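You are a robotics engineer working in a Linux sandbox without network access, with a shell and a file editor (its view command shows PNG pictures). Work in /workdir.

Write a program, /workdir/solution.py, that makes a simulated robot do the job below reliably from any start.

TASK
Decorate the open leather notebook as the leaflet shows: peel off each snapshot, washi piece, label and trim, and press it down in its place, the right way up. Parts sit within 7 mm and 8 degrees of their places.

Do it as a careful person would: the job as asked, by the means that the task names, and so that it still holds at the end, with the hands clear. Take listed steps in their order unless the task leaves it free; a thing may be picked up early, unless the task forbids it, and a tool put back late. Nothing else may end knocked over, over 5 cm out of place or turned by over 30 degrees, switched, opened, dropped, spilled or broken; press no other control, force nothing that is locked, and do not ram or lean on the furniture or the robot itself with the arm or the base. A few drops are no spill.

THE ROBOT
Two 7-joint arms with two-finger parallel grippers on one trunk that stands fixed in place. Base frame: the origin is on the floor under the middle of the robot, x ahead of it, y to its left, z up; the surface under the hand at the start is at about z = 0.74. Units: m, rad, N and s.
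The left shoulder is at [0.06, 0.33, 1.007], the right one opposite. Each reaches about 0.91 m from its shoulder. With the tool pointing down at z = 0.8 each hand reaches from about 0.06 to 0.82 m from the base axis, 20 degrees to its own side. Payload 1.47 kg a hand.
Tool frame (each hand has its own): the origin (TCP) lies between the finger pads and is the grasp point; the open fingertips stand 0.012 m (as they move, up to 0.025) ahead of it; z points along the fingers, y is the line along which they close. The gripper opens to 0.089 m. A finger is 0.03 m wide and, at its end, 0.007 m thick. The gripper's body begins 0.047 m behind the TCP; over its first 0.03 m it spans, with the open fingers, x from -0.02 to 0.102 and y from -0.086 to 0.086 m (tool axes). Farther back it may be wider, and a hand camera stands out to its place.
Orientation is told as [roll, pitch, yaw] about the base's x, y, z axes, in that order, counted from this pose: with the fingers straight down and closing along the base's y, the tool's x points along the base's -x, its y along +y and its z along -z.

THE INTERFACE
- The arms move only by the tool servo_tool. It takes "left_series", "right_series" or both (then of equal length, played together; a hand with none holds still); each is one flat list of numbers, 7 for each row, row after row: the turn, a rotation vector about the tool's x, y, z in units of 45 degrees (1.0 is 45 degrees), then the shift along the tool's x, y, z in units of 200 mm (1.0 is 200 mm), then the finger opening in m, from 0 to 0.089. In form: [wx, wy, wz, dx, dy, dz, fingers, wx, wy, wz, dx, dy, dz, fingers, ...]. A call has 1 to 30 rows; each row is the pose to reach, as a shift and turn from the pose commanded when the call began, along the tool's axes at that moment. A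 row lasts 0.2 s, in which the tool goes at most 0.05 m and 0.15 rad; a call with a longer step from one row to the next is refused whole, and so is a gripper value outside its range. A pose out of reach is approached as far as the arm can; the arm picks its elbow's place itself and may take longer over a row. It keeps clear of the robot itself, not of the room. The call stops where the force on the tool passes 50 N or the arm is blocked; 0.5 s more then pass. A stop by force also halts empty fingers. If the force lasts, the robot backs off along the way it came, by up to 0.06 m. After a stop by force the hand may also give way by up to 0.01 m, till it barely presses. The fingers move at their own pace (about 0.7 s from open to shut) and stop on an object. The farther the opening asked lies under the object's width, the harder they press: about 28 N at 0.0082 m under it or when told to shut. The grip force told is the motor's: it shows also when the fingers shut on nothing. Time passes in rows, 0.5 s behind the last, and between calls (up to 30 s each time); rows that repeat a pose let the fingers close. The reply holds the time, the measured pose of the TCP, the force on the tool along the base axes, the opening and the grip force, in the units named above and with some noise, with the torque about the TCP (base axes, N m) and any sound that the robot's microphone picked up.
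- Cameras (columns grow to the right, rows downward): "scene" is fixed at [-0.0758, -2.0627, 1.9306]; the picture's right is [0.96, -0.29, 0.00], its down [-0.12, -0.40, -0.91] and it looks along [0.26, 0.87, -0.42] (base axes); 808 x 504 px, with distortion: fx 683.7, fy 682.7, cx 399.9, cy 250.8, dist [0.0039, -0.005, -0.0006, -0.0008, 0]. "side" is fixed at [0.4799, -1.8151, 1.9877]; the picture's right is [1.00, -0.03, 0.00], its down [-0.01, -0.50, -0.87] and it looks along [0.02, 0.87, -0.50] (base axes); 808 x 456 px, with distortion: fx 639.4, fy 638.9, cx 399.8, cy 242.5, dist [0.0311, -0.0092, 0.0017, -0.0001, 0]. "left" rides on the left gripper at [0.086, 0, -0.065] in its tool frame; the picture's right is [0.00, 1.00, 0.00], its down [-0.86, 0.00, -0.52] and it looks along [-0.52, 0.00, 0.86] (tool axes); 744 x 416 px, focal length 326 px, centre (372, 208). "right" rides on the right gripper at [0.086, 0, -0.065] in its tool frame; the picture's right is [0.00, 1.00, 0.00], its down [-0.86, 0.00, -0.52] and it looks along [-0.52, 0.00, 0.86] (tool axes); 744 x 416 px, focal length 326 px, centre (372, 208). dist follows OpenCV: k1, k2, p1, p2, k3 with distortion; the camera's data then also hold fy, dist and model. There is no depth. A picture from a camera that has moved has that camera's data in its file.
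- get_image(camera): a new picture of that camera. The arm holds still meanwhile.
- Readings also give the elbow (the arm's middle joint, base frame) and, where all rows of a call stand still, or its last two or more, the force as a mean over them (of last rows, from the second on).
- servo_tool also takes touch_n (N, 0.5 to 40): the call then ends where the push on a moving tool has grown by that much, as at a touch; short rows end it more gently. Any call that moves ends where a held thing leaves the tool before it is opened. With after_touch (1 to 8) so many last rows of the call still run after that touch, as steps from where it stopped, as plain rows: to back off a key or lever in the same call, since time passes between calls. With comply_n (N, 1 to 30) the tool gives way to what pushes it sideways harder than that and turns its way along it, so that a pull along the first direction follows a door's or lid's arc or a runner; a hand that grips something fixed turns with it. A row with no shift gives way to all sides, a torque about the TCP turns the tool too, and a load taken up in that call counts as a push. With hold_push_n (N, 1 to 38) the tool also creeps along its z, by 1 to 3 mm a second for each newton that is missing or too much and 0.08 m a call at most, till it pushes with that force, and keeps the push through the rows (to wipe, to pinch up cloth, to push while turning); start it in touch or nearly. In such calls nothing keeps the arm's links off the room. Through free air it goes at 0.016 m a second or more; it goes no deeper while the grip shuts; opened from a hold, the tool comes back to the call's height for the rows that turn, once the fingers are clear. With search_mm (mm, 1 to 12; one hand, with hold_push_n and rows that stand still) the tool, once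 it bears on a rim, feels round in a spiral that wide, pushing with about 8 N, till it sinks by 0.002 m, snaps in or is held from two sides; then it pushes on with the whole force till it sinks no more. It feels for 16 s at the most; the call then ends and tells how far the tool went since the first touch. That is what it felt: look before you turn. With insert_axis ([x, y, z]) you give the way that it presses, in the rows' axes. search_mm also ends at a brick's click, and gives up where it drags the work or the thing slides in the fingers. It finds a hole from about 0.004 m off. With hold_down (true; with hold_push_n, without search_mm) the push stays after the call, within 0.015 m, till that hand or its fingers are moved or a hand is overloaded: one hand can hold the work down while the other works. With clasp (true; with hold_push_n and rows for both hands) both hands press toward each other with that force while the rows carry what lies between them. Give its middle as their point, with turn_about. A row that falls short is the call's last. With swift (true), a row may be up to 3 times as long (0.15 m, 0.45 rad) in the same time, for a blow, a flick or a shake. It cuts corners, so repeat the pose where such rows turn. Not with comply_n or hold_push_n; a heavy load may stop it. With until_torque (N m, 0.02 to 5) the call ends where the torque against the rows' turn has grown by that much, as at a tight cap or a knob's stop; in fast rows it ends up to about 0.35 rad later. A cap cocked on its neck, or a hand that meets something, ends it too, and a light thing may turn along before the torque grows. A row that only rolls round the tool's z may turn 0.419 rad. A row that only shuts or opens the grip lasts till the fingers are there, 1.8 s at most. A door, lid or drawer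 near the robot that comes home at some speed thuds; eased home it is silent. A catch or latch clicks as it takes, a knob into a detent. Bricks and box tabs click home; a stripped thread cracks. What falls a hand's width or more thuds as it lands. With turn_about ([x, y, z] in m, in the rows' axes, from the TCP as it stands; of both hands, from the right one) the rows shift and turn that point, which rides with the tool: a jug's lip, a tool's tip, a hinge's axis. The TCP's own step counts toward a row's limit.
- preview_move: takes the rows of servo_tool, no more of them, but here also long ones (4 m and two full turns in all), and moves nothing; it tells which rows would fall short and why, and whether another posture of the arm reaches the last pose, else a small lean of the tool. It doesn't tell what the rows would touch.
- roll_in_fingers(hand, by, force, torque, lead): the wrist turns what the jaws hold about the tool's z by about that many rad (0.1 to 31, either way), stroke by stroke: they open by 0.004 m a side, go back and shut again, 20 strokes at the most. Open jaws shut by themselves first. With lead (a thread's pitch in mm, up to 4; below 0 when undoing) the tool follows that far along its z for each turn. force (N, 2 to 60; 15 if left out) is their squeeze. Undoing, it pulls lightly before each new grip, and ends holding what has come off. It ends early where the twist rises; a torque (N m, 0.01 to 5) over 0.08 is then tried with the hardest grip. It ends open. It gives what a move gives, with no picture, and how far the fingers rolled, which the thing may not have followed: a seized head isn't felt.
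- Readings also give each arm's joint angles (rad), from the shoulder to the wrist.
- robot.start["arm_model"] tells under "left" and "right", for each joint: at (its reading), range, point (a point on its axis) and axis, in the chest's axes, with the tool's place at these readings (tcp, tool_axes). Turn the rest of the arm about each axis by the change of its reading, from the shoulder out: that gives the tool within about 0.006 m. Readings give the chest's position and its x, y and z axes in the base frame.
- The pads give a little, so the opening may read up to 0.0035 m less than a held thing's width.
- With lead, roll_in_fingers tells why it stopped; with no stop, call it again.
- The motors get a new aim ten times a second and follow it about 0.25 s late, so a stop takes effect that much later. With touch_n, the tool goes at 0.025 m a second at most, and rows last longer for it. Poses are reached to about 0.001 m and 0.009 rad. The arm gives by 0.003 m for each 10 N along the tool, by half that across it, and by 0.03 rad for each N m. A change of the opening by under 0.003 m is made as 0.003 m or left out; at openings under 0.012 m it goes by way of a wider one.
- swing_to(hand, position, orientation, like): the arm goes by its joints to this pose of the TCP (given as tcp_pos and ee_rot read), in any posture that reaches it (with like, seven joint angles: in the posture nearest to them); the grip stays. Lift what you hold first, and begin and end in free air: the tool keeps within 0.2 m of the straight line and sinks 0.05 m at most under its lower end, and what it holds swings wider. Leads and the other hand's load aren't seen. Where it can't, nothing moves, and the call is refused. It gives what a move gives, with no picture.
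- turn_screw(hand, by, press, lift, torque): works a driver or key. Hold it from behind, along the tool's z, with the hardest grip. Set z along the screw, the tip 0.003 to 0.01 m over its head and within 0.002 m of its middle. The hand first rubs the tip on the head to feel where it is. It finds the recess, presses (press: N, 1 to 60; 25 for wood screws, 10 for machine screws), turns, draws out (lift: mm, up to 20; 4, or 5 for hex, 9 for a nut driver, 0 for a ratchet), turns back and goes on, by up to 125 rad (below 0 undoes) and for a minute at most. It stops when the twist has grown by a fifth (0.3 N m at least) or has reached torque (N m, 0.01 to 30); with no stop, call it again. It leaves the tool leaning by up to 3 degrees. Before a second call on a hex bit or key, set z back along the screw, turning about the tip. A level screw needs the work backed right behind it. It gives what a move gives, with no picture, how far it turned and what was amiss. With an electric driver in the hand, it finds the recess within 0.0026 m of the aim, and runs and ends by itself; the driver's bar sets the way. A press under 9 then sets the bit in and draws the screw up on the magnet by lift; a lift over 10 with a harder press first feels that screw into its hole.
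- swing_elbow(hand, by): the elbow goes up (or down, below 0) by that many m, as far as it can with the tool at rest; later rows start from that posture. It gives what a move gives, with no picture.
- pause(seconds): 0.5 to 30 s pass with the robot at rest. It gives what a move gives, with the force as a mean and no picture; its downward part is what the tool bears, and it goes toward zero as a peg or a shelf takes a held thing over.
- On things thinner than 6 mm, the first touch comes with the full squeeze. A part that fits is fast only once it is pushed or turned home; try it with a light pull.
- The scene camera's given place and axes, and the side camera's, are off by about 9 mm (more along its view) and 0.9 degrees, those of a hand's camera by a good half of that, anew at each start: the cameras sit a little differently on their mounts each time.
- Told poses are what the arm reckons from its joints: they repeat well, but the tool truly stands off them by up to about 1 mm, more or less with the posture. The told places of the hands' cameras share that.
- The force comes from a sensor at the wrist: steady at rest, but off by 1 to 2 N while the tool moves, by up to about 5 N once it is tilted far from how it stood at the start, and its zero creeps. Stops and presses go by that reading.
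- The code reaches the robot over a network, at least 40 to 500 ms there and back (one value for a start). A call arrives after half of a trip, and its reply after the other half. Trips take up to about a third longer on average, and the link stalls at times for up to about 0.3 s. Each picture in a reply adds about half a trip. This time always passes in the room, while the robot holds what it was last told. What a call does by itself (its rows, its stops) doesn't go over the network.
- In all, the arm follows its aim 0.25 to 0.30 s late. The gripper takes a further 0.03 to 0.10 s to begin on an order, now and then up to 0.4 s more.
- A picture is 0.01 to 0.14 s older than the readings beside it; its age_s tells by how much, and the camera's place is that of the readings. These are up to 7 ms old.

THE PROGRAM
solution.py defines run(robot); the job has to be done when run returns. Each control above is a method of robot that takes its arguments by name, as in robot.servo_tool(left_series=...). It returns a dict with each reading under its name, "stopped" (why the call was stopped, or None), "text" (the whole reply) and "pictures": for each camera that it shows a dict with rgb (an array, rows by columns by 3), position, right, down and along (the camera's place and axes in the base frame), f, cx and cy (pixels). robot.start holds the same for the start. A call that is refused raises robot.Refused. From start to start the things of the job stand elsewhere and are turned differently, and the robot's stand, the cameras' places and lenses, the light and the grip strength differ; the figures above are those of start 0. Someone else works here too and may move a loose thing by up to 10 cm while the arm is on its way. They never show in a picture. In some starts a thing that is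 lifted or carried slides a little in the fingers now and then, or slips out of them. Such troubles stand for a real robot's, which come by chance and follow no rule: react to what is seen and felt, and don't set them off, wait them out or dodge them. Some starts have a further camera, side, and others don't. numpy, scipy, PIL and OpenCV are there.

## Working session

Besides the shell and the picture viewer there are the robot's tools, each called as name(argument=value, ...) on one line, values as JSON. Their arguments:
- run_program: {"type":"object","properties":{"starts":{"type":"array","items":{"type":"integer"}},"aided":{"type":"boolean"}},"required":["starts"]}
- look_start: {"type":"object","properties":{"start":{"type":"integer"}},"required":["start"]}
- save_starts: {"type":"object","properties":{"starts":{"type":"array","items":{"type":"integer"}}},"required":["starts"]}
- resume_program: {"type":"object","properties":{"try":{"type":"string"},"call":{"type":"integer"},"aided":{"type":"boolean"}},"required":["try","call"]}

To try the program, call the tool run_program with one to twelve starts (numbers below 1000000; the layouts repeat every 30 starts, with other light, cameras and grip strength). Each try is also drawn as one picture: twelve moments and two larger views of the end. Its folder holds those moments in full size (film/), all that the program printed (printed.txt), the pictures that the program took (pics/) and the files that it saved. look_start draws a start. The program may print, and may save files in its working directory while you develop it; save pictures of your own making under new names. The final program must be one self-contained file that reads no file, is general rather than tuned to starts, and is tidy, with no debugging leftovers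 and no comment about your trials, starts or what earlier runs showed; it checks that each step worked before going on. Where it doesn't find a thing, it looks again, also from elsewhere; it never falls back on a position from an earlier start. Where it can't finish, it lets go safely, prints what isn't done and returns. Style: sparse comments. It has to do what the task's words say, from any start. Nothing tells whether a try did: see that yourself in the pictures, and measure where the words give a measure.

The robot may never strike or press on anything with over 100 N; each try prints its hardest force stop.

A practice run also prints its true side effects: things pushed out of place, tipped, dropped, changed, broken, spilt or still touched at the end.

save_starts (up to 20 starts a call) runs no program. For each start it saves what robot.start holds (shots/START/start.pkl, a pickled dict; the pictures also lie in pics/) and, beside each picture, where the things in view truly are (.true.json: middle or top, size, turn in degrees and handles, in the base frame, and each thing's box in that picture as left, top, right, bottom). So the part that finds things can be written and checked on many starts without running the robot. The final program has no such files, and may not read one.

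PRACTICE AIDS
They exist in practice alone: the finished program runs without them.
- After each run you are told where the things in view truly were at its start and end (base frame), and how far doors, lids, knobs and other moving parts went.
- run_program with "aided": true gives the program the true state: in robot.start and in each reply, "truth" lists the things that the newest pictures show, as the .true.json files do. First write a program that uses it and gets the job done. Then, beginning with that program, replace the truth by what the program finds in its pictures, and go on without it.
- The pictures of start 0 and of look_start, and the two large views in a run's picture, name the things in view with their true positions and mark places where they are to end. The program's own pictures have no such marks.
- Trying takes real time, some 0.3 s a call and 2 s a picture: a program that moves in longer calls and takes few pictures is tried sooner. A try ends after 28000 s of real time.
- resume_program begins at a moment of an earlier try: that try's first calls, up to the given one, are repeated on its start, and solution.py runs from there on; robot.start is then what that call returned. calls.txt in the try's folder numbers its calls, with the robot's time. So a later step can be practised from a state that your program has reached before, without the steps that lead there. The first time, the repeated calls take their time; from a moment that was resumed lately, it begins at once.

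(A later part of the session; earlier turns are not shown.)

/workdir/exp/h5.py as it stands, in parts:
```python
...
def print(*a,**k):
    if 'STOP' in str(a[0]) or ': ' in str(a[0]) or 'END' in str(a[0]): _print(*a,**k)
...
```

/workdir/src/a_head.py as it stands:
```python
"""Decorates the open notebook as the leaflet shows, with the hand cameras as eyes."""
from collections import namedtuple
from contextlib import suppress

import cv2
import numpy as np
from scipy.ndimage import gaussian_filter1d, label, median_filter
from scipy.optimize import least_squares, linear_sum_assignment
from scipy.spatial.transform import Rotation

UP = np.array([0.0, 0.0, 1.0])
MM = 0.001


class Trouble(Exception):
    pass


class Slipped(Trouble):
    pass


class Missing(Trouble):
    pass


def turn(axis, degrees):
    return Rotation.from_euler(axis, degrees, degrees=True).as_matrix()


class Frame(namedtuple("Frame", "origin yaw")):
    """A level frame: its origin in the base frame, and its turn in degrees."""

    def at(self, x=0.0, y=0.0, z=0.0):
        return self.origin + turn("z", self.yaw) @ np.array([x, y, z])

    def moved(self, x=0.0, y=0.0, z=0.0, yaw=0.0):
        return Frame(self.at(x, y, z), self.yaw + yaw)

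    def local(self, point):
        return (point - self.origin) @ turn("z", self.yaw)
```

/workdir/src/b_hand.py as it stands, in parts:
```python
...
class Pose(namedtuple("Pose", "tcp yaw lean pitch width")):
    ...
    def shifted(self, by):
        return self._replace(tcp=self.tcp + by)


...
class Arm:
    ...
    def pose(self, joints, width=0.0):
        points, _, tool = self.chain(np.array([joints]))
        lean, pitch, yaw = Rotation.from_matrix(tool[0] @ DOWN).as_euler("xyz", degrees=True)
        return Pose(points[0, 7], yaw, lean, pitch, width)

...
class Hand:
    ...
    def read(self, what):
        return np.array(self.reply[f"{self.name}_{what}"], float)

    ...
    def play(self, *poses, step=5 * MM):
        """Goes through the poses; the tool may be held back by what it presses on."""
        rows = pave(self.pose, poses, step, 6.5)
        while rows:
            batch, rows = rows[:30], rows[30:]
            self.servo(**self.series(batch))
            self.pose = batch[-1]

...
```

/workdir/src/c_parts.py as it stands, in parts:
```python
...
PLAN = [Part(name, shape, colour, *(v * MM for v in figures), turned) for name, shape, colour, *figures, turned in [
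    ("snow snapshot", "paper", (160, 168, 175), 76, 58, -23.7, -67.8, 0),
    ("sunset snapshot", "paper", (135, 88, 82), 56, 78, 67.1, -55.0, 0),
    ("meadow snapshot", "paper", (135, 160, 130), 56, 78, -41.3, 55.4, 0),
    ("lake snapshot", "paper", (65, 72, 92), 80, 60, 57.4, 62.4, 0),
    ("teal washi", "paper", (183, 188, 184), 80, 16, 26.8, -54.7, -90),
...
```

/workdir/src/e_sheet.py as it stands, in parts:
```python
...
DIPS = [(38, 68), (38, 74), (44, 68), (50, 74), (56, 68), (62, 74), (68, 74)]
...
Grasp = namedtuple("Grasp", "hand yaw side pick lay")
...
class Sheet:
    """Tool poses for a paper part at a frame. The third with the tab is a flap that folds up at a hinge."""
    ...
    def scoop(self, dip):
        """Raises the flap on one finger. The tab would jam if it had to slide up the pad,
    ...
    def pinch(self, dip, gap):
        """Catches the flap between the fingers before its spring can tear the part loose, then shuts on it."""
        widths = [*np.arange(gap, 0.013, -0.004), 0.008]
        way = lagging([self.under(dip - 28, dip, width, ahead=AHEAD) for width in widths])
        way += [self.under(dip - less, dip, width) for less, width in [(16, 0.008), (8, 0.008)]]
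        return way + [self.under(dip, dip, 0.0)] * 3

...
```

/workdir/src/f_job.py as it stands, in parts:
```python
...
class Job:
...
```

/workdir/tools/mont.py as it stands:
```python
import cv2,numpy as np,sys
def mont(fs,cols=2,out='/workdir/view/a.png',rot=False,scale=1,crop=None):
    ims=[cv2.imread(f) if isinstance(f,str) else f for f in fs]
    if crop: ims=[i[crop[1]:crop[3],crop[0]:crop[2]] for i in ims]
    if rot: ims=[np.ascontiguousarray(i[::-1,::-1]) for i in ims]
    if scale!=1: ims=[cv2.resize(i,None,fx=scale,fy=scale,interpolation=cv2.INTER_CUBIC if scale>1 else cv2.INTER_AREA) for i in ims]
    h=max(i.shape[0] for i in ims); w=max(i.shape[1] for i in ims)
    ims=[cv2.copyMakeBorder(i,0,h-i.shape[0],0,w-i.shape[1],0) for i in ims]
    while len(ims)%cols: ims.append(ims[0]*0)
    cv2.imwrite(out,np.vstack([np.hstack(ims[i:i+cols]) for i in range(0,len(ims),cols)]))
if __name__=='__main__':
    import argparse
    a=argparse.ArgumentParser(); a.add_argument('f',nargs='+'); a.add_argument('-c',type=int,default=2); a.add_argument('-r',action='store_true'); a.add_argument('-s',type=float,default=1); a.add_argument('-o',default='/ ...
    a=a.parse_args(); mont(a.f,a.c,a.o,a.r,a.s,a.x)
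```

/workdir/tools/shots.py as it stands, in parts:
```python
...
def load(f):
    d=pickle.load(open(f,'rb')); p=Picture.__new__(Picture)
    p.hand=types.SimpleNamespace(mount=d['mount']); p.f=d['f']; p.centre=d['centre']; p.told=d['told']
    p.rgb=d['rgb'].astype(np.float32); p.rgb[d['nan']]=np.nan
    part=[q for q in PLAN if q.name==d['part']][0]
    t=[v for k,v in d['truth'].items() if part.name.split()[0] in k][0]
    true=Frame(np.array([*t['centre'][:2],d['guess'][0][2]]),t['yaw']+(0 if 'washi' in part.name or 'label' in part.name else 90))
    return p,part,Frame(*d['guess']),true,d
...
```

```bash
cd /workdir && cat src/e_sheet.py
```

```text
# ---------------------------------------------------------------- handling paper

BITE = 9 * MM          # how far the lower finger goes under a tab
AHEAD = 1.5 * MM
GRIP = 9.5 * MM        # how much of the tab then lies between the shut fingers
SLOT = 4 * MM          # an opening that holds a flap so lightly that it can slide
DIPS = [(38, 68), (38, 74), (44, 68), (50, 74), (56, 68), (62, 74), (68, 74)]
UPRIGHT = 97

# yaw: of the tool, from the part; side: which finger is the lower one; pick, lay: the fingers' dip in degrees
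Grasp = namedtuple("Grasp", "hand yaw side pick lay")


def lagging(poses):
    """The arm follows a row later than the fingers do, so it is sent a row ahead."""
    return [pose._replace(width=before.width) for before, pose in zip(poses, [*poses[1:], poses[-1]])]


class Sheet:
    """Tool poses for a paper part at a frame. The third with the tab is a flap that folds up at a hinge."""

    def __init__(self, part, frame, grasp):
        self.flap = part.length / 3
        self.hinge = frame.moved(self.flap - part.length / 2)
        self.yaw, self.side = frame.yaw + grasp.yaw, grasp.side

    def pose(self, x, z, dip, width=0.0):
        return tips_at(self.hinge.at(x, 0, z), self.yaw, (90 - dip) * self.side, width, self.side)

    def under(self, raised, dip, width, bite=BITE, ahead=0.0):
        """The lower finger under the end of the flap, which is raised by so many degrees."""
        t, d = np.radians([raised, dip])
        return self.pose(ahead - self.flap * np.cos(t) + bite * np.cos(d), self.flap * np.sin(t) - bite * np.sin(d), dip, width)

    def scoop(self, dip):
        """Raises the flap on one finger. The tab would jam if it had to slide up the pad,
        so the finger comes from deep below, and moves as for a part that lies a little farther off."""
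        behind, d = 3 * MM, np.radians(dip)
        deep = BITE + (behind + AHEAD) / np.cos(d)
        gap = 3 * MM + (deep * np.sin(d) + 1.5 * MM) / np.cos(d)
        way = [self.under(0, dip, gap, bite, -2 * behind) for bite in (-8 * MM, 4 * MM)]
        way += [self.under(0, dip, gap, deep, -behind)] * 2
        return way + [self.under(raised, dip, gap, ahead=AHEAD) for raised in np.linspace(0, dip - 30, 5)]

    def pinch(self, dip, gap):
        """Catches the flap between the fingers before its spring can tear the part loose, then shuts on it."""
        widths = [*np.arange(gap, 0.013, -0.004), 0.008]
        way = lagging([self.under(dip - 28, dip, width, ahead=AHEAD) for width in widths])
        way += [self.under(dip - less, dip, width) for less, width in [(16, 0.008), (8, 0.008)]]
        return way + [self.under(dip, dip, 0.0)] * 3

    def unroll(self, dip):
        """From hanging with its far end on the surface to lying flat but for the flap."""
        d, rest, free = np.radians(dip), 2 * self.flap, self.flap - GRIP
        x0, z0, bow = rest * (1 - np.cos(d)), rest * np.sin(d), rest * d / 3
        return [self.pose(x - free * np.cos(d), z + free * np.sin(d), dip)
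                for x, z in [(x0, z0), (0.55 * x0, 0.85 * z0), (0.3 * bow * d, bow), (0, 0)]]

    def stand_up(self, dip):
        """Folds the flap upright, then eases the grip."""
        free = self.flap - GRIP
        way = [self.pose(-free * np.cos(d), free * np.sin(d), np.degrees(d)) for d in np.radians(np.linspace(dip, UPRIGHT, 4)[1:])]
        return way + [way[-1]._replace(width=SLOT)]

    def astride(self, z, width):
        """The fingers on both sides of the upright flap, the front one over the hinge."""
        return tips_at(self.hinge.at(z=z), self.yaw, (90 - UPRIGHT) * self.side, width, -self.side)

    def pin(self, depth):
        """The fingers slide down the flap and press on the part."""
        return [self.astride(-depth, 0.0)._replace(width=SLOT)] * 3

    def spread(self, depth):
        """The front finger stays while the other lets the flap down."""
        return lagging([self.astride(-depth, width) for width in np.linspace(SLOT, self.flap + 6 * MM, 5)])
```

```bash
cd /workdir && head -c 29000 src/f_job.py
```

```text
# ---------------------------------------------------------------- the job

WORKSPACE = Frame(np.array([0.50, 0.0, 0.755]), 0.0)
SURVEY_SPOTS = [(0.40, 0.20), (0.33, 0.28), (0.48, 0.20)]
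ELBOW_ROOM = 0.38      # to the left of the notebook's middle; blinds and a wall stand beyond
NUDGES = [(-10, 0), (-5, 0), (5, 0), (10, 0), (0, -6), (0, 6)]
PRESS = 19.0


def over(frame, grasp, height, width=0.0, dip=90):
    return tips_at(frame.at(z=height), frame.yaw + grasp.yaw, (90 - dip) * grasp.side, width)


def view(frame, grasp):
    return over(frame, grasp, 0.09, 0.06, 80)


def press_spots(part, frame):
    if part.shape != "paper":
        return [frame.moved(z=TRIM)]
    side = part.width / 2 - 15 * MM
    rows = [side, -side] if side > 3 * MM else [0]
    return [frame.moved(x * part.length / 3, y) for k, x in enumerate([0, 1, -1]) for y in rows[::(-1) ** k]]


def taking_route(part, grasp, frame):
    sheet = Sheet(part, frame, grasp)
    scoop, hanging = sheet.scoop(grasp.pick), sheet.unroll(grasp.pick)[0]
    return [scoop[0].shifted(0.085 * UP), scoop[2], hanging, hanging.shifted(0.06 * UP)]


def laying_route(part, grasp, frame):
    sheet = Sheet(part, frame, grasp)
    hanging, *_, flat = sheet.unroll(grasp.lay)
    return [sheet.unroll(78)[0].shifted(0.085 * UP), hanging, flat, sheet.pin(0)[0]]


def moving_route(grasp, start, goal):
    return [view(start, grasp), over(start, grasp, 0), over(goal, grasp, 0), view(goal, grasp)]


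def pressing_route(part, grasp, frame):
    return [view(frame, grasp), *(over(spot, grasp, 0) for spot in press_spots(part, frame))]


def near(frame, goal, shift, degrees):
    return np.linalg.norm(goal.local(frame.origin)[:2]) <= shift and abs((frame.yaw - goal.yaw + 180) % 360 - 180) <= degrees


class Job:
    def __init__(self, robot):
        self.robot = robot
        self.hands = [Hand(robot, "left"), Hand(robot, "right")]
        self.book = self.board = WORKSPACE
        self.shelved, self.homes, self.portraits, self.laid, self.tried = {}, {}, {}, set(), []
        self.depth = 8 * MM

    def target(self, part):
        return self.book.moved(part.x, part.y, yaw=part.turn)

    def laying_place(self, part):
        """A sheet creeps forward a little as it is let go."""
        return self.target(part).moved(-MM)

    def make_room(self, hand):
        for other in self.hands:
            if other is not hand:
                other.park()

    # ------------------------------------------------------------ looking

    def look(self, hand):
        data = self.robot.get_image(camera=hand.name)["pictures"][hand.name]
        return Picture(hand, data, float(hand.read("grip_width")))

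    def overlook(self, hands, x, y, spread, height=0.39):
        """Pictures from high up, with the hands to both sides of a spot."""
        for hand in sorted(hands, key=lambda hand: hand.pose.tcp[1] * hand.sign):
            spot = np.array([x, y + spread * hand.sign, self.book.origin[2] + height])
            hand.begin([Pose(spot, 0.0, 0.0, 0.0, hand.pose.width)], within=0.1)
        return [self.look(hand) for hand in hands]

    def spot_book(self, pictures):
        guess = Frame(np.r_[WORKSPACE.origin[:2], self.book.origin[2]], 0.0)
        match = max((search([picture], BOOK_OUTLINE, guess, (0.22, 0.32), around(36, 3), 4 * MM, in_sight=0.9)
                     for picture in pictures), key=lambda m: m.score)
        if match.score > BOOK_SEEN:
            self.book = match.frame
        return match.score > BOOK_SEEN

    def find_book(self, hands):
        if not any(self.spot_book(self.overlook(hands, x, 0, spread)) for x, spread in SURVEY_SPOTS):
            raise Trouble("the notebook is not to be seen")

    def view_shelves(self, count):
        self.find_book(self.hands)
        return self.overlook(self.hands, *self.book.at(-0.10 - 0.03 * count)[:2], 0.25 + 0.03 * count)

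    def rough_book(self, picture, reach, in_sight=0.4):
        return search([picture], BOOK_OUTLINE, self.book, reach, around(4, 1), 1.5 * MM, in_sight=in_sight).frame

    def track_book(self, picture):
        """Follows the notebook, which lies loose. Returns whether it showed about where it was expected."""
        fit, starts = fit_pages([picture], [self.book]), [self.rough_book(picture, (0.11, 0.015), 1.0)]
        if fit.score < 0.93:
            starts += [self.book.moved(x * MM, y * MM) for x, y in NUDGES]
        rival = max((fit_pages([picture], [start]) for start in starts), key=lambda fit: fit.support)
        if rival.support > fit.support + 12:
            fit = rival
        if fit.score >= RIM_SEEN:
            self.book = fit.frame
        return fit.score >= RIM_SEEN

    def hover(self, part, grasp, route):
        """Begins a route over the part's place, and looks where the notebook lies now."""
        for _ in range(3):
            grasp.hand.begin(route(part, grasp, self.target(part)))
            picture = self.look(grasp.hand)
            if self.track_book(picture):
                return picture
            self.find_book([grasp.hand])
        raise Trouble("the notebook is not where it was seen")

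    def touch_page(self, hand):
        hand.begin([tips_at(self.book.at(0, 0.03 * hand.sign, z), 90 * hand.sign) for z in (0.12, 0)])
        hand.move(hand.pose.shifted(-0.08 * UP))
        if not hand.feel(0.08, 3, 4 * MM):
            raise Trouble("the page is not to be felt")
        hand.move(hand.pose.shifted(5 * MM * UP))
        hand.feel(0.012, 4)
        self.book = Frame(np.r_[self.book.origin[:2], hand.tip_height()], self.book.yaw)
        hand.rise(hand.pose.tcp[2] + 0.08)

    def calibrate(self, overview):
        """Learns how the camera sits on its mount, from views of the notebook all round."""
        hand, pictures = overview.hand, [overview]
        for yaw, lean in [(90, 20), (90, -20), (180, 0), (270, 20), (270, -20)]:
            for back in (0.0, 0.04, 0.08):
                pose = tips_at(self.book.at(-back, back * hand.sign / 2), self.book.yaw + yaw * hand.sign, lean, 0.089)
                pose = pose.shifted(0.02 * pose.axes[:, 0] - 0.11 * pose.axes[:, 2])
                if hand.arm.best_ease([pose]) > 0.3:
                    hand.begin([pose], within=0.03)
                    pictures.append(self.look(hand))
                    break
        match = fit_pages(pictures, [self.rough_book(picture, 0.025) for picture in pictures], calibrate=True)
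        if len(pictures) < 3 or match.score < RIM_SEEN:
            raise Trouble(f"the {hand.name} camera's views of the notebook do not agree")
        self.book = match.frame

    def prepare(self, count):
        overviews = self.view_shelves(count)
        for overview in overviews:
            arm = overview.hand.arm
            arm.elbow_room = max(arm.elbow_room, self.book.origin[1] + ELBOW_ROOM)
            self.make_room(overview.hand)
            if overview is overviews[0]:
                self.touch_page(overview.hand)
                self.spot_book(overviews)
            self.calibrate(overview)
        self.take_stock(overviews, PLAN)

    def take_stock(self, overviews, parts):
        self.board = find_board(overviews, self.book)
        self.shelved = sort_out(overviews, self.board, parts)

    def find(self, part, count):
        """Roughly where the part lies."""
        if count or part not in self.shelved:
            self.take_stock(self.view_shelves(count), [later for later in PLAN[PLAN.index(part):] if later not in self.laid])
        if part in self.homes:
            return self.seek(part)
        if part in self.shelved:
            return self.shelved[part]
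        if part in self.portraits:
            return self.target(part)
        raise Trouble("it does not show on the shelves")

    def seek(self, part):
        """Looks for a trim that got away: on its shelf, on the pages and on the board."""
        x, y, z = min(SHELVES, key=lambda shelf: np.linalg.norm(shelf - self.homes[part]))
        hand, turns = self.hands[int(y < 0)], around(0 if part.shape in ROUND else HALF_PERIOD[part.shape], 9)
        self.make_room(hand)
        for place, half in [(self.board.moved(x, y, z), SHELF_HALF), (self.book, PAGES_HALF),
                            (self.board.moved(x / 2, 0.7 * y, -BOOK), (0.13, 0.23))]:
            pictures = self.overlook([hand], *place.at(-0.05)[:2], 0, 0.2)
            match = search(pictures, outline_of(part), place, half, turns, MM, contrast_of(part), part.colour)
            if match.score > TRIM_SEEN:
                return match.frame
        raise Trouble("it is not to be found")

    def behold(self, part, picture, guess):
        frame = recognise(picture, self.portraits[part], guess) if part in self.portraits else pinpoint(picture, part, guess)
        if frame is None:
            raise Missing("it does not show where it should")
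        return frame

    def inspect(self, part, grasp):
        return self.behold(part, self.hover(part, grasp, pressing_route), self.target(part))

    # ------------------------------------------------------------ choosing a grasp

    def grasps(self, part, routes):
        """The ways to take a part that leave the arm some ease, the best first."""
        # A star lies still between the fingers with one point against two.
        ways = [(yaw, 0, 90, 90) for yaw in ((18, -18, 162, 198) if part.shape == "star" else (0, 180))]
        if part.shape == "paper":
            ways = [(180 + 90 * side, side, *dips) for side in (1, -1) for dips in DIPS]
        merits = {}
        for grasp in (Grasp(hand, *way) for hand in self.hands for way in ways):
            ease = np.array([min(grasp.hand.arm.best_ease(route), 0.7) for route in routes(grasp)])
            if ease.min() > -0.25:
                # Wide sheets stick hardest, and come off best with the fingers held low.
                merits[grasp] = np.log(ease + 0.3).sum() - grasp.pick * part.width - self.tried.count((part, grasp))
        return sorted(merits, key=merits.get, reverse=True)

    def choose(self, part, routes):
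        """Returns a grasp, with its hand at the start of the first route."""
        for grasp in self.grasps(part, routes):
            route = routes(grasp)[0]
            self.tried.append((part, grasp))
            self.make_room(grasp.hand)
            with suppress(Trouble):
                grasp.hand.begin(route)
                if grasp.hand.reaches(route):
                    return grasp
        raise Trouble("it is out of reach")

    # ------------------------------------------------------------ paper parts

    def peel(self, part, grasp, source):
        hand, sheet = grasp.hand, Sheet(part, source, grasp)
        start, *scoop = sheet.scoop(grasp.pick)
        hand.move(start.shifted(0.03 * UP))
        hand.move(start, step=0.015, within=1.5 * MM)
        unloaded = hand.read("force")[2]
        hand.play(*scoop)
        hand.play(*sheet.pinch(grasp.pick, start.width))
        hand.play(hand.pose.shifted(4.5 * MM * UP), step=2.5 * MM)
        for degrees in (3, 4, 5, 6, None):
            if unloaded - hand.read("force")[2] < 2:
                break
            if not degrees:
                raise Trouble("it does not come off")
            hand.wiggle(degrees)
            hand.play(hand.pose.shifted(1.5 * MM * UP))
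        flat, *lifting = sheet.unroll(grasp.pick)[::-1]
        hand.play(*(pose.shifted(hand.pose.tcp - flat.tcp) for pose in lifting), step=6 * MM)
        hand.rise(self.book.origin[2] + 0.14 + part.length)

    def lay(self, part, grasp):
        """Lays the sheet flat in its place, still holding its tab. Returns the poses that go with that place."""
        hand = grasp.hand
        hand.check_hold()
        self.hover(part, grasp, laying_route)
        hand.check_hold()
        flat = self.portraits[part].copy()
        flat[:len(flat) // 3 + 7] = 0
        aim = self.laying_place(part)
        for last in (False, False, True):
            # It is checked with its hinge clear of the page, as it would stick if it were pressed.
            sheet = Sheet(part, aim, grasp)
            way = [pose.shifted(5 * MM * UP) for pose in sheet.unroll(grasp.lay)]
            hand.move(way[0].shifted(6 * MM * UP), step=0.02, within=2 * MM)
            unloaded = hand.read("force")[2]
            hand.play(*way, step=6 * MM)
            picture = self.look(hand)
            still, place = self.track_book(picture), self.laying_place(part)
            frame = recognise(picture, flat, place.moved(z=MM), HELD_PRINT_SEEN)
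            if last or still and near(frame or aim, place, 3.7 * MM, 0.32 / np.hypot(part.length, part.width)):
                break
            hand.play(hand.pose.shifted(4 * MM * UP))
            if hand.read("force")[2] < unloaded - 2.5:
                break
            hand.play(*way[-2::-1], way[0].shifted(6 * MM * UP), step=6 * MM)
            if still and frame:
                aim = aim.moved(*0.8 * frame.local(place.origin)[:2], yaw=0.7 * (place.yaw - frame.yaw))
            else:
                self.hover(part, grasp, laying_route)
                aim = self.laying_place(part)
        return sheet

    def release(self, hand, sheet, dip):
        """Pins the part before letting go, or the springy flap would push it away."""
        hand.let_slip(*sheet.stand_up(dip))
        unloaded = hand.read("force")[2]
        for depth in 0.6 * self.depth + np.arange(3) * 4 * MM:
            hand.let_slip(*sheet.pin(depth))
            if hand.tip_height() < self.book.origin[2] + 1.5 * MM or hand.read("force")[2] - unloaded > PRESS:
                break
        hand.let_slip(*sheet.spread(0.5 * self.depth))
        hand.play(hand.pose.shifted(0.02 * UP), step=7 * MM)
        hand.resync()

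    def transfer(self, part, guess):
        """Peels a sheet off its shelf and lays it in its place. Returns the grasp."""
        target = self.target(part)
        grasp = self.choose(part, lambda grasp: [taking_route(part, grasp, guess), laying_route(part, grasp, target),
                                                 pressing_route(part, grasp, target)])
        picture = self.look(grasp.hand)
        frame = pinpoint(picture, part, guess)
        if frame is None:
            raise Trouble("it is not where it was seen")
        self.portraits[part] = portray(picture, part, frame)
        self.peel(part, grasp, frame)
        try:
            sheet = self.lay(part, grasp)
        except Trouble:
            grasp.hand.check_hold()
            grasp.hand.park()
            sheet = self.lay(part, grasp)
        self.laid.add(part)
        self.release(grasp.hand, sheet, grasp.lay)
        return grasp

    # ------------------------------------------------------------ trims

    def carry(self, part, grasp, start):
        """Keeps the trim low, so that it would not fall far."""
        hand, shut = grasp.hand, part.width - 8 * MM
        hand.move(over(start, grasp, 0.015, part.width + 0.014), within=1.5 * MM)
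        if hand.feel(13.8 * MM, 6, 3 * MM) and hand.tip_height() > start.origin[2] + 3 * MM:
            raise Trouble("the fingers do not get down beside it")
        hand.play(*(hand.pose._replace(width=width) for width in (part.width - 2 * MM, shut)))
        hand.play(hand.pose.shifted(5 * MM * UP))
        hand.move(over(start, grasp, self.book.at(z=0.055)[2] - start.origin[2], shut), over(self.target(part), grasp, 0.055, shut),
                  step=0.02)
        hand.check_hold()
        if not self.track_book(self.look(hand)):
            self.find_book([hand])
            hand.begin([over(self.target(part), grasp, height, shut) for height in (0.055, 0)])
        hand.move(over(self.target(part), grasp, 0.012, shut), within=1.5 * MM)
        hand.check_hold()
        hand.let_slip(over(self.target(part), grasp, 1.2 * MM, shut))
        hand.play(hand.pose._replace(width=part.width + 8 * MM))
        hand.move(hand.pose.shifted(0.012 * UP), step=5 * MM)

    def fetch(self, part, guess):
        """Moves a trim to its place, and again if it came down askew. Returns the grasp, and where the trim lies."""
        target = self.target(part)
        grasp = self.choose(part, lambda grasp: [moving_route(grasp, guess, target), pressing_route(part, grasp, target)])
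        frame = self.behold(part, self.look(grasp.hand), guess)
        self.homes.setdefault(part, self.board.local(frame.origin))
        for _ in range(4):
            if not near(frame, self.target(part), 3.5 * MM, 4.5):
                self.carry(part, grasp, frame)
                frame = self.inspect(part, grasp)
        return grasp, frame

    # ------------------------------------------------------------ every part

    def press(self, part, grasp, frame, wipe=False):
        hand, spots = grasp.hand, press_spots(part, frame)
        hand.move(over(spots[0], grasp, 0.012), within=2 * MM)
        unloaded, last = hand.read("force")[2], spots[0]
        for spot in spots:
            for _ in range(3):
                heights = [5 * MM, 2.5 * MM, 0, -2.5 * MM, *[-self.depth] * 3]
                hand.play(*[over(last, grasp, 5 * MM)] * 2, *(over(spot, grasp, height) for height in heights), step=0.016)
                force, last = hand.read("force")[2] - unloaded, spot
                self.depth = np.clip(self.depth + (PRESS - force) * 0.3 * MM, 3 * MM, 14 * MM)
                if force > 0.7 * PRESS:
                    break
            else:
                raise Trouble("it could not be pressed down firmly")
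        if wipe:
            hand.let_slip(*[hand.pose._replace(width=6 * MM)] * 2)
        hand.move(hand.pose.shifted(0.025 * UP))

    def wipe_off(self, part, grasp):
        """A trim may cling to a fingertip. It comes off when the fingers part while they press."""
        for _ in range(3):
            self.press(part, grasp, self.target(part), wipe=True)
            with suppress(Missing):
                return self.inspect(part, grasp)

    def fix(self, part, grasp, frame):
        self.press(part, grasp, frame)
        try:
            frame = self.inspect(part, grasp)
        except Missing:
            if part.shape != "paper":
                self.wipe_off(part, grasp)
            raise
        if not near(frame, self.target(part), 7 * MM, 8):
            raise Trouble("it sits off its place")

    def stick(self, part, guess):
        if part.shape != "paper":
            grasp, frame = self.fetch(part, guess)
        else:
            shelved = guess.origin[2] > self.book.origin[2] + 0.01
            grasp = self.transfer(part, guess) if shelved else self.choose(part, lambda grasp: [pressing_route(part, grasp, guess)])
            frame = self.inspect(part, grasp)
        self.fix(part, grasp, frame)

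    def let_go(self):
        """Sets down what a hand may still hold, and draws the hands back."""
        for hand in self.hands:
            try:
                hand.resync()
                if hand.pose.tcp[2] < 1.25:
                    if hand.holds():
                        hand.feel(hand.pose.tcp[2] - self.book.origin[2], 3, 8 * MM)
                    hand.play(hand.pose._replace(width=min(float(hand.read("grip_width")) + 0.03, 0.089)))
                    hand.move(hand.pose.shifted(-0.03 * hand.pose.axes[:, 2]), step=0.01, within=0.03)
                    hand.rise(CLEAR)
            except (Trouble, self.robot.Refused) as trouble:
                print(f"Drawing back: {trouble}")

    def attempt(self, name, step, tries):
        for count in range(tries):
            try:
                step(count)
                return True
            except (Trouble, self.robot.Refused) as trouble:
                print(f"{name}: {trouble}")
                self.let_go()
        return False


def run(robot):
    job = Job(robot)
    left = [part.name for part in PLAN]
    if job.attempt("Getting ready", job.prepare, 2):
        left = [part.name for part in PLAN
                if not job.attempt(part.name, lambda count: job.stick(part, job.find(part, count)), 4)]
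    for hand in job.hands:
        job.attempt("Parking", lambda _: hand.park(), 2)
    print(f"Not done: {', '.join(left)}" if left else "All parts are pressed down in their places.")
```

```bash
cd /workdir && ls; ls runs 2>/dev/null | tail -8; cat tools/log.sh; cat tools/off.py; cat exp/re1.py; cat exp/h8.py; cat exp/dbg.py
```

```text
__pycache__
exp
old
pics
runs
shots
solution.py
src
start0
tools
view
093_start145
094_start145
095_start125
095_start129
095_start134
095_start136
095_start138
095_start144
#!/bin/bash
grep -v "press w 0.0 $\|carry w [0-9.]* $" /workdir/runs/$1*/printed.txt | sed 's/  */ /g; s/\[ /[/g; s/ \]/]/g; s/from guess/g/' | awk -F'[[s]' -v a=${2:-0} -v b=${3:-9999} '{ if (match($0,/\[[0-9]+s #/)) t=substr($0,RSTART+1,RLENGTH-4)+0; if (t>=a && t<=b) print }' | cut -c1-190
import json,glob,sys,re,types
exec(''.join(open(f'/workdir/src/{n}.py').read() for n in('a_head','b_hand','c_parts','d_eyes','e_sheet','f_job')))
np.set_printoptions(precision=2,suppress=True,linewidth=200)
def data(f):
    P=json.load(open(f[:-4]+'.json')); P['rgb']=cv2.imread(f)[...,::-1].copy(); return P
def fake(): return types.SimpleNamespace(mount=np.zeros(6))
def draw(pic,items,raw=None):
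    im=np.nan_to_num(pic.rgb,nan=0).astype(np.uint8)[...,::-1].copy() if raw is None else raw[...,::-1].copy()
    for pts,c in items:
        for u,v in pts:
            if abs(u)<2000 and abs(v)<2000: cv2.circle(im,(int((u-.5)*16),int((v-.5)*16)),12,c,-1,cv2.LINE_AA,4)
    return im
sys.path.insert(0,'/workdir/tools')
from mont import mont
exec(open('/workdir/tools/off.py').read())
def pics(run,ns,h,w): return [Picture(h,data(glob.glob(f'runs/{run}/pics/{n:03d}_*.png')[0]),w) for n in ns]
def calib(run,ns,book):
    h=fake(); ps=pics(run,ns,h,.089); j=Job.__new__(Job); j.book=book
    fit=fit_pages(ps,[j.rough_book(p,.025) for p in ps],True); print('mount',h.mount*1e3,fit); return h
LAST=[]; _s=search
def search(*a,**k): r=_s(*a,**k); LAST.append(r); return r
if __name__=='__main__':
    h=calib('084_start145',[15,30,33,36,38,41],Frame(np.array([.49,.15,.753]),0))
    j=Job.__new__(Job); j.book=Frame(np.array([.495,.146,.753]),-.5); star=PLAN[11]
    out=[]
    for n,w in((475,.06),(487,.06),(524,.06)):
        p=pics('084_start145',[n],h,w)[0]
        if n>475: print(j.track_book(p),j.book); g=j.target(star)
        else: g=Frame(np.array([.388,.51,.787]),0)
        f=pinpoint(p,star,g); print(n,g.local(f.origin)*1e3,f.yaw-g.yaw,LAST[-2].score)
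        o=outline_of(star); uv=p.project(f.origin+o.points@turn('z',f.yaw).T); c=uv.mean(0).astype(int)
        im=draw(p,[(uv,(255,0,0))]); out.append(cv2.resize(im[c[1]-60:c[1]+60,c[0]-60:c[0]+60],None,fx=3,fy=3))
    im=cv2.imread('runs/084_start145/pics/481_left.png'); out.append(cv2.resize(im[220:340,292:412],None,fx=3,fy=3)*2)
    cv2.imwrite('view/a.png',np.hstack(out))
RESUME=dict(hand='left',width=0,book=(.490,.1495),left=[9.1,.9,-7.5,3.4,3.,-4.9],right=[-.7,-3.6,-2.2,-1.1,-9.3,-6.])
_stick=Job.stick; _find=Job.find
def find(self,part,count):
    if count==0 and 'heart' in part.name:
        self.board=self.book; self.homes[part]=np.array([-.103,-.29,.034]); return None
    return _find(self,part,count)
def stick(self,part,guess):
    if guess is None:
        CUR[:]=part,self; return self.fix(part,Grasp(self.hands[0],0,0,90,90),self.target(part))
    _stick(self,part,guess)
Job.find=find; Job.stick=stick


# ======== practice wrapper
import time as _time
np.set_printoptions(precision=1,suppress=True,linewidth=200)
ELB=[0,0]; KNOWN={}; CUR=[None,None]
class Spy:
    def __init__(self,robot): self.r=robot; self.start=robot.start; self.Refused=robot.Refused; self.t=0; self.n=0; self.note(robot.start)
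    def note(self,r):
        for t in r.get('truth',None) or []: KNOWN[t['name']]=t
        if 'time_s' in r: self.t=r['time_s']
        return r
    def __getattr__(self,k):
        def call(**a):
            self.n+=1; t0=self.t
            try: r=self.note(getattr(self.r,k)(**a))
            except self.Refused as e: print('    REFUSED',k,self.t,e); raise
            if r.get('stopped') and 'as was asked' not in r['stopped']: print('    STOP',self.t,r['stopped'])
            if k=='preview_move' and globals().get('SWINGS') and 'fall short' in r['text']: print('      pv',len(list(a.values())[0])//7,r['text'][r['text'].index('(')+1:][:70])
            if k=='swing_to' and globals().get('SWINGS'): print('      swing',a['hand'],round(r['time_s']-t0,1),np.array(r[a['hand']+'_joint angles']))
            if k in('servo_tool','swing_to'):
                for h in('left','right'):
                    if h+'_elbow' in r and h=='left': ELB[0]=max(ELB[0],r[h+'_elbow'][1]); ELB[1]=max(ELB[1],r[h+'_joint angles'][3])
                    elif h+'_elbow' in r: ELB[1]=max(ELB[1],r[h+'_joint angles'][3])
            snd=[l for l in r['text'].split('\n') if 'sound' in l or 'heard' in l]
            if snd: print('    SOUND',self.t,snd)
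            return r
        return call
def _true(key):
    for n,t in KNOWN.items():
        if key in n: return t
def _book():
    t=_true('notebook'); return t and Frame(np.array([*t['centre'][:2],0.753]),t['yaw']+90)
def _part(part):
    t=_true(part.name.split()[0])
    return t and Frame(np.array([*t['centre'][:2],t['foot_top_z'][0]]),t['yaw']+(0 if 'washi' in part.name or 'label' in part.name else 90))
def _diff(true,f): return '' if not true or not f else f'{true.local(f.origin)*1e3} {f.yaw-true.yaw:.1f}'
def _wrap(owner,name,after):
    old=getattr(owner,name) if owner else globals()[name]
    def new(*a,**k):
        r=old(*a,**k); after(r,*a,**k); return r
    setattr(owner,name,new) if owner else globals().__setitem__(name,new)
LAST=[]
def _s(r,*a,**k): LAST.append(r); del LAST[:-3]
_wrap(None,'search',_s)
FIT=[None]
def _f(r,*a,**k): FIT[0]=r
_wrap(None,'fit_pages',_f)
def _T(job): return f'[{job.robot.t:.0f}s #{job.robot.n}]'
_wrap(Job,'spot_book',lambda r,j,p: print(_T(j),'spot_book',r,round(LAST[-1].score,2),_diff(_book(),j.book)))
_wrap(Job,'calibrate',lambda r,j,p: print(_T(j),'calibrated',p.hand.name,p.hand.mount*1e3,round(FIT[0].score,2),j.book.origin*1e3,_diff(_book(),j.book)))
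_wrap(None,'sort_out',lambda r,pics,b,parts: print('  shelved',len(r),'of',len(parts),'missing',[p.name for p in parts if p not in r],'max err',max([np.linalg.norm(_part(p).origin-f.origin)*1e3 for p,f in r.items() if _part(p)]+[0])))
_wrap(Job,'track_book',lambda r,j,p: None if r and (not _book() or np.linalg.norm(_book().origin[:2]-j.book.origin[:2])<.003) else print('   ',_T(j),'book',r,round(FIT[0].score,2),j.book.origin[:2]*1e3,round(j.book.yaw,1),'err',_diff(_book(),j.book)))
_wrap(Job,'choose',lambda r,j,p,s: (CUR.__setitem__(0,p),CUR.__setitem__(1,j),print(_T(j),p.name,r.hand.name,*r[1:])))
def _p(r,pic,part,guess):
    sc=LAST[-2 if r else -1].score; j=CUR[1]
    on=r and r.origin[2]<j.book.origin[2]+.02
    print('   ',_T(j),'pinpoint',round(sc,2),'from guess',_diff(guess,r),'err',_diff(_part(part),r),('TRUE OFF '+_diff(_book().moved(part.x,part.y,yaw=part.turn),_part(part))) if on and _book() else '')
_wrap(None,'pinpoint',_p)
def _r(r,pic,look,g,*a):
    part=CUR[0]; j=CUR[1]; flat=not look[0].any()
    print('   ',_T(j),'flat' if flat else 'onpage',_diff(g,r) or 'NONE',*([] if flat or not _book() else ['TRUE OFF',_diff(_book().moved(part.x,part.y,yaw=part.turn),_part(part))]))
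_wrap(None,'recognise',_r)
_play=Hand.play; FORCES=[]
def play(self,*p,**k):
    _play(self,*p,**k); FORCES.append(self.read('force').round(0))
    if k.get('step')==.016 and not 12<self.read('force')[2]<28: print('      odd press',self.read('force'),'tip',round(self.tip_height()*1e3-753,1),'cmd',round((p[-1].tcp[2]-self.read('tcp_pos')[2])*1e3,1),self.read('joint angles'))
Hand.play=play
def _forces(tag):
    def f(r,j,part,g,*a,**k):
        print('   ',_T(j),tag,'w',round(g.hand.read('grip_width')*1e3,1),*(['q',g.hand.read('joint angles')] if tag=='peel' else []),' '.join('%d,%d,%d'%tuple(x) for x in FORCES if np.abs(x).max()>2.5 and (tag!='press' or not 14<x[2]<25))); FORCES.clear()
    return f
for _n in('peel','lay','press','carry'): _wrap(Job,_n,_forces(_n))
_wrap(Job,'release',lambda r,j,h,*a: _forces('release')(r,j,None,Grasp(h,0,0,0,0)))
_wrap(Job,'seek',lambda r,j,p: print(_T(j),'seek',p.name,'z',round((r.origin[2]-j.book.origin[2])*1e3),'err',_diff(_part(p),r),'tilt',(_true(p.name.split()[0]) or {}).get('tilt')))
_wrap(None,'search',lambda r,pics,o,g,reach,*a,**k: isinstance(reach,tuple) and len(a)>2 and print('      outline',round(r.score,2)))
_mv=Hand.move; _rng=np.random.default_rng(int(_time.time()))
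def move(self,*p,**k):
    key=CUR[0] and CUR[0].name.split()[0]
    if key in globals().get('DROP',[]) and self.holds() and np.linalg.norm((p[-1].tcp-self.pose.tcp)[:2])>.06:
        DROP.remove(key); u=_rng.uniform(.3,1); a=p[0] if len(p)>1 else self.pose; w=self.pose.width
        _mv(self,a,p[-1]._replace(tcp=a.tcp+u*(p[-1].tcp-a.tcp)),**k); print('    DROPPING',key,round(u,2))
        self.play(self.pose._replace(width=w+.03),self.pose._replace(width=w+.03),self.pose._replace(width=w))
    _mv(self,*p,**k)
Hand.move=move
_carry=Job.carry
def carry(self,part,grasp,start):
    key=part.name.split()[0]
    if key in globals().get('TWIST',{}): start=start.moved(yaw=TWIST.pop(key)); print('    TWISTING',key)
    _carry(self,part,grasp,start)
Job.carry=carry
_peel=Job.peel
def peel(self,part,grasp,source):
    key=part.name.split()[0]
    if key in globals().get('PUSH',[]): PUSH.remove(key); source=source.moved(.007); print('    PUSHING',key)
    _peel(self,part,grasp,source)
Job.peel=peel
def _e(r,j,*a):
    if ELB[0]>j.hands[0].arm.elbow_room+.01 or ELB[1]>3.02: print('    ELBOW y %.3f (room %.3f) q4 %.2f'%(ELB[0],j.hands[0].arm.elbow_room,ELB[1]))
    ELB[:]=0,0
_wrap(Job,'stick',_e); _wrap(Job,'prepare',_e)
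_wrap(Hand,'wiggle',lambda r,h,d: print('    wiggle',d,h.read('force')))
import pickle as _pickle, os as _os
_look=Job.look; SHOT=[0]
def look(self,hand):
    p=_look(self,hand); p.meta=dict(told=p.told,f=p.f,centre=p.centre,rgb=np.nan_to_num(p.rgb).astype(np.uint8),nan=np.isnan(p.rgb[...,0]),mount=hand.mount,truth=dict(KNOWN),book=tuple(self.book),t=self.robot.t); return p
Job.look=look
def _keep(kind,pic,part,guess):
    SHOT[0]+=1; _pickle.dump(dict(pic.meta,kind=kind,part=part.name,guess=tuple(guess)),open(f'shot{SHOT[0]:03d}.pkl','wb'))
_wrap(None,'pinpoint',lambda r,pic,part,guess:_keep('pin',pic,part,guess))
_wrap(None,'recognise',lambda r,pic,look,guess,*a:_keep('pin' if look[0].any() else 'flat',pic,CUR[0],guess))
def _stage(self,*p,**k):
    if globals().get('STAGES') and CUR[0] and self.read('tcp_pos')[2]<.80:
        self.robot.get_image(camera=self.name); t=_true(CUR[0].name.split()[0]); part=CUR[0]
        print('      stage',self.robot.t,'F',self.read('force'),'w',self.read('grip_width')*1e3,'tipz',round((self.read('tcp_pos')[2]-tip_ahead(self.read('grip_width'))*-self.pose.axes[2,2]-.753)*1e3,1),_diff(_book().moved(part.x,part.y,yaw=part.turn),_part(part)),t['tilt'],t['foot_top_z'],_book().origin[:2]*1e3)
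_wrap(Hand,'play',lambda r,*a,**k:_stage(*a,**k))
_run=run
def run(robot):
    if 'RESUME' in globals():
        robot.start=dict(_pickle.load(open('/workdir/shots/0/start.pkl','rb')),**robot.servo_tool(**{RESUME['hand']+'_series':[0,0,0,0,0,0,RESUME['width']]}))
        def prepare(self,count):
            self.book=Frame(np.array([*RESUME['book'],.753]),0.)
            for h in self.hands:
                h.mount=np.array(RESUME[h.name])*1e-3; h.resync(); h.arm.elbow_room=max(h.arm.elbow_room,self.book.origin[1]+ELBOW_ROOM)
            xy=dict(lake=(58,297),meadow=(46,192),sunset=(46,-192),snow=(56,-297),yellow=(45,382),pink=(45,-382),beige=(-92,215),teal=(-92,165),red=(-92,-165),blue=(-92,-215),wax=(-103,290),gold=(-102,360),purple=(-103,-290),mint=(-103,-360))
            self.shelved={p:self.book.moved(*np.array(xy[p.name.split()[0]])*1e-3,.066 if xy[p.name.split()[0]][0]>0 else .034) for p in PLAN}
            return True
        Job.prepare=prepare
    if 'ONLY' in globals(): PLAN[:]=[p for k in ONLY for p in PLAN if p.name.split()[0]==k]
    if globals().get('NOPRESS'): Job.press=lambda *a:None
    spy=Spy(robot); _run(spy); print('END',spy.t,spy.n,_time.process_time(),'book',CUR[1] and (CUR[1].book.origin*1e3,round(CUR[1].book.yaw,1)))
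```

```bash
cd /workdir && sed -n 384,412p runs/095_start138/calls.txt | cut -c1-260; echo; sed -n 380,402p runs/095_start134/calls.txt | cut -c1-260; cat runs/095_start138/printed.txt runs/095_start134/printed.txt runs/095_start144/printed.txt
```

```text
384 711.0 s servo_tool
385 713.8 s swing_to
386 716.5 s swing_to
387 719.9 s swing_to
388 721.3 s servo_tool
389 721.4 s preview_move
390 721.6 s get_image
391 722.9 s servo_tool
392 724.2 s servo_tool
393 727.3 s servo_tool
394 729.5 s servo_tool
395 730.6 s servo_tool
396 732.4 s servo_tool
397 733.7 s servo_tool
398 738.9 s servo_tool
399 739.9 s servo_tool
400 741.4 s servo_tool
401 742.7 s servo_tool
402 745.5 s swing_to
403 749.6 s swing_to
404 750.5 s servo_tool
405 753.7 s swing_to
406 756.9 s swing_to
407 757.8 s servo_tool
408 757.9 s get_image
409 758.2 s get_image
410 764.0 s swing_to
411 768.0 s swing_to
412 768.9 s servo_tool

380 674.8 s swing_to
381 676.1 s servo_tool
382 676.2 s preview_move
383 676.3 s get_image
384 677.4 s servo_tool
385 678.5 s servo_tool
386 681.9 s servo_tool
387 685.6 s servo_tool
388 686.6 s servo_tool
389 688.9 s servo_tool
390 689.9 s servo_tool
391 691.1 s servo_tool
392 692.3 s servo_tool
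393 694.3 s swing_to
394 698.3 s swing_to
395 699.1 s servo_tool
396 701.8 s swing_to
397 705.0 s swing_to
398 705.9 s servo_tool
399 706.0 s get_image
400 706.1 s get_image
401 709.1 s servo_tool
402 710.7 s servo_tool
yellow label: the left hand was stopped: stopped in row 3 (left hand): the held thing left the tool; the commanded pose is now the measured one
yellow label: it does not show where it should
All parts are pressed down in their places.
yellow label: it is not between the fingers
yellow label: it does not show where it should
All parts are pressed down in their places.
teal washi: the right hand was stopped: stopped in row 4 (right hand): the force on the tool passed its limit at 50 N (the readings are from after the stop); the commanded pose is now the measured one
All parts are pressed down in their places.
```

```bash
cd /workdir && cat tools/sheet.py; ls runs/095_start138/pics | grep -c png; ls runs/095_start138/pics | sed -n '900,960p' | tr '\n' ' '; cat runs/095_start138/pics/460_*.json
```

```text
import sys,glob
from PIL import Image,ImageDraw
d=sys.argv[1]; fs=[glob.glob(f'/workdir/runs/{d}/pics/{n}_*.png')[0] for n in sys.argv[2:]]
W=Image.new('RGB',(744*2,416*((len(fs)+1)//2)))
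for k,f in enumerate(fs):
    im=Image.open(f).convert('RGB'); ImageDraw.Draw(im).text((4,4),f.split('/')[-1],fill='yellow'); W.paste(im,((k%2)*744,(k//2)*416))
W.save('/workdir/view/a.png')
96cat: 'runs/095_start138/pics/460_*.json': No such file or directory
```

```bash
cd /workdir && ls runs/095_start138/pics/*.png | xargs -n1 basename | tr '\n' ' '; ls runs/095_start138; ls runs/095_start138/film
```

```text
000_left.png 000_right.png 000_scene.png 000_side.png 009_left.png 010_right.png 017_left.png 018_right.png 036_left.png 043_left.png 045_left.png 048_left.png 050_left.png 055_right.png 058_right.png 064_right.png 067_right.png 069_right.png 078_right.png 091_right.png 095_right.png 103_right.png 115_right.png 122_right.png 137_right.png 140_right.png 148_right.png 160_right.png 168_left.png 183_left.png 187_left.png 193_left.png 205_left.png 211_left.png 221_left.png 224_left.png 230_left.png 238_left.png 249_left.png 255_right.png 265_right.png 268_right.png 274_right.png 282_right.png 289_left.png 308_left.png 312_left.png 318_left.png 325_left.png 330_left.png 340_left.png 343_left.png 350_left.png 357_left.png 364_left.png 388_left.png 392_left.png 398_left.png 405_left.png 413_right.png 424_right.png 427_right.png 432_right.png 439_right.png 446_right.png 453_left.png 472_left.png 473_right.png 479_left.png 480_right.png 485_left.png 497_left.png 498_right.png 504_left.png 505_right.png 509_left.png 518_left.png 521_left.png 530_left.png 537_left.png 541_left.png 547_left.png 553_left.png 559_left.png 563_left.png 569_left.png 575_left.png 580_left.png 585_right.png 593_right.png 599_right.png 604_right.png 608_right.png 614_right.png 620_right.png 625_right.png calls.txt
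film
film.png
pics
printed.txt
solution.py
00_0s.png
01_42s.png
02_82s.png
03_110s.png
04_157s.png
05_231s.png
06_321s.png
07_446s.png
08_618s.png
09_724s.png
10_852s.png
11_992s.png
```

```bash
cd /workdir && cat tools/mk.sh && cat > exp/h9.py <<'EOF'

np.set_printoptions(precision=1,suppress=True,linewidth=200)
def run(robot):
    st=robot.start
    import pickle
    robot.start=dict(pickle.load(open('/workdir/shots/0/start.pkl','rb')),**{k:v for k,v in st.items() if k!='arm_model'})
    job=Job(robot); hand=job.hands[0]; job.book=Frame(np.array([.5,0,.753]),0)
    part=PLAN[9]; p=hand.pose; side=int(np.sign(p.lean)); dip=min((d for d,_ in DIPS),key=lambda d:abs(90-abs(p.lean)-d))
    g=Grasp(hand,180+90*side,side,dip,68); yaw=(p.yaw-g.yaw+180)%360-180
    s=Sheet(part,Frame(np.zeros(3),yaw),g).scoop(dip)[0]
    src=Frame(p.tcp-s.tcp,yaw); print('grasp',g[1:],src.origin*1e3,yaw,p,hand.read('joint angles'))
    def stage(tag):
        r=robot.get_image(camera='left'); t=[t for t in r.get('truth',[]) if 'yellow' in t['name']]
        print(tag,'F',hand.read('force'),'w',hand.read('grip_width')*1e3,'lagmm',(hand.read('tcp_pos')-hand.pose.tcp)*1e3,[(np.array(t['centre'])*1e3,t['yaw'],t['foot_top_z']) for t in t])
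    sheet=Sheet(part,src,g); start,*scoop=sheet.scoop(dip); hand.pose=hand.pose._replace(width=start.width)
    stage('start')
    hand.play(*scoop[:3]); stage('deep')
    hand.play(*scoop[3:6]); stage('half')
    hand.play(*scoop[6:]); stage('scooped')
    hand.play(*sheet.pinch(dip,start.width)); stage('pinched')
    hand.play(hand.pose.shifted(4.5*MM*UP),step=2.5*MM); stage('lifted')
EOF
cat src/a_head.py src/b_hand.py src/c_parts.py src/d_eyes.py src/e_sheet.py src/f_job.py exp/h9.py > solution.py
```

```text
#!/bin/bash
cd /workdir; cat src/a_head.py src/b_hand.py src/c_parts.py src/d_eyes.py src/e_sheet.py src/f_job.py > solution.py
if [ "$1" = dbg ]; then cat exp/dbg.py >> solution.py; [ -n "$2" ] && echo "ONLY='$2'.split()" >> solution.py; fi
python3 -m py_compile solution.py && python3 -m pyflakes solution.py 2>/dev/null; wc -l solution.py
```

resume_program(try="095_start138", call=392, aided=true)

```text
start 138: the program ran to its end; ended at 734 s after 11 calls; force stops 0; side effects: spread summer is still touched; picture: runs/096_start138/film.png
truly, at the start (base frame, m): small lake snapshot middle [0.648, 0.297, 0.819], turned -90.0 degrees; small meadow snapshot middle [0.636, 0.192, 0.819], turned -90.0 degrees; small sunset snapshot middle [0.636, -0.192, 0.819], turned -90.0 degrees; small snow snapshot middle [0.646, -0.297, 0.819], turned -90.0 degrees; long beige washi piece middle [0.498, 0.215, 0.787], turned 0.0 degrees; long teal washi piece middle [0.498, 0.165, 0.787], turned 0.0 degrees; long red washi piece middle [0.498, -0.165, 0.787], turned 0.0 degrees; long blue washi piece middle [0.498, -0.215, 0.787], turned 0.0 degrees; yellow caption label middle [0.635, 0.382, 0.819], turned 0.0 degrees; pink caption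 label middle [0.635, -0.382, 0.819], turned 0.0 degrees; stick-on wax seal middle [0.487, 0.29, 0.79], turned -90.0 degrees; stick-on gold star middle [0.488, 0.36, 0.79], turned -90.0 degrees; stick-on purple heart middle [0.487, -0.29, 0.79], turned -90.0 degrees; stick-on mint button middle [0.487, -0.36, 0.79], turned -90.0 degrees; sticker project board middle [0.555, 0.0, 0.779], turned -90.0 degrees; open leather notebook middle [0.59, 0.0, 0.75], turned -90.0 degrees
truly, at the end (base frame, m): small lake snapshot middle [0.648, 0.066, 0.753], turned -90.0 degrees; small meadow snapshot middle [0.548, 0.056, 0.753], turned -89.0 degrees; small sunset snapshot middle [0.657, -0.052, 0.753], turned -89.0 degrees; small snow snapshot middle [0.567, -0.067, 0.753], turned -90.0 degrees; long beige washi piece middle [0.594, 0.06, 0.753], turned -90.0 degrees; long teal washi piece middle [0.62, -0.053, 0.753], turned -90.0 degrees; long red washi piece middle [0.52, -0.058, 0.753], turned -90.0 degrees; long blue washi piece middle [0.65, 0.017, 0.753], turned 0.0 degrees; yellow caption label middle [0.639, 0.381, 0.827], turned 0.0 degrees; pink caption label middle [0.501, -0.07, 0.753], turned -93.0 degrees; stick-on wax seal middle [0.489, 0.29, 0.79], turned -90.0 degrees; stick-on gold star middle [0.491, 0.36, 0.79], turned -90.0 degrees; stick-on purple heart middle [0.487, -0.29, 0.79], turned -90.0 degrees; stick-on mint button middle [0.487, -0.36, 0.79], turned -90.0 degrees; open leather notebook middle [0.589, 0.002, 0.75], turned -90.0 degrees; sticker project board middle [0.557, 0.0, 0.779], turned -90.0 degrees
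grasp (270, 1, 38, 68) [639.2 381.1 817.7] -0.298148512617729 Pose(tcp=array([0.6, 0.4, 0.8]), yaw=np.float64(-90.29814851261774), lean=np.float64(51.909976238852586), pitch=np.float64(0.0), width=array(0.)) [-1.8 -0.8  1.8  2.4  2.4  0.7 -0.3]
start F [-0.3 -0.5  0.4] w 16.8 lagmm [0. 0. 0.] [(array([638., 381., 819.]), 0.0, [0.819, 0.819])]
deep F [-0.6 -0.4  0. ] w 16.8 lagmm [-0.7 -0.6  0.5] [(array([638., 381., 819.]), 0.0, [0.819, 0.819])]
half F [-0.4 -0.7 -0.1] w 16.8 lagmm [-0.8  0.3  0.6] [(array([638., 381., 820.]), 0.0, [0.819, 0.821])]
scooped F [-0.3 -0.6  0. ] w 16.8 lagmm [-1.   0.2  0.3] [(array([638., 381., 821.]), 0.0, [0.819, 0.822])]
pinched F [ 0.  -0.5 -0.1] w 0.4 lagmm [-0.6  0.5  0.6] [(array([640., 381., 824.]), 0.0, [0.819, 0.83])]
lifted F [-0.3 -0.4 -0.1] w 0.4 lagmm [-0.4  0.3  0.7] [(array([639., 381., 827.]), 0.0, [0.819, 0.834])]
```

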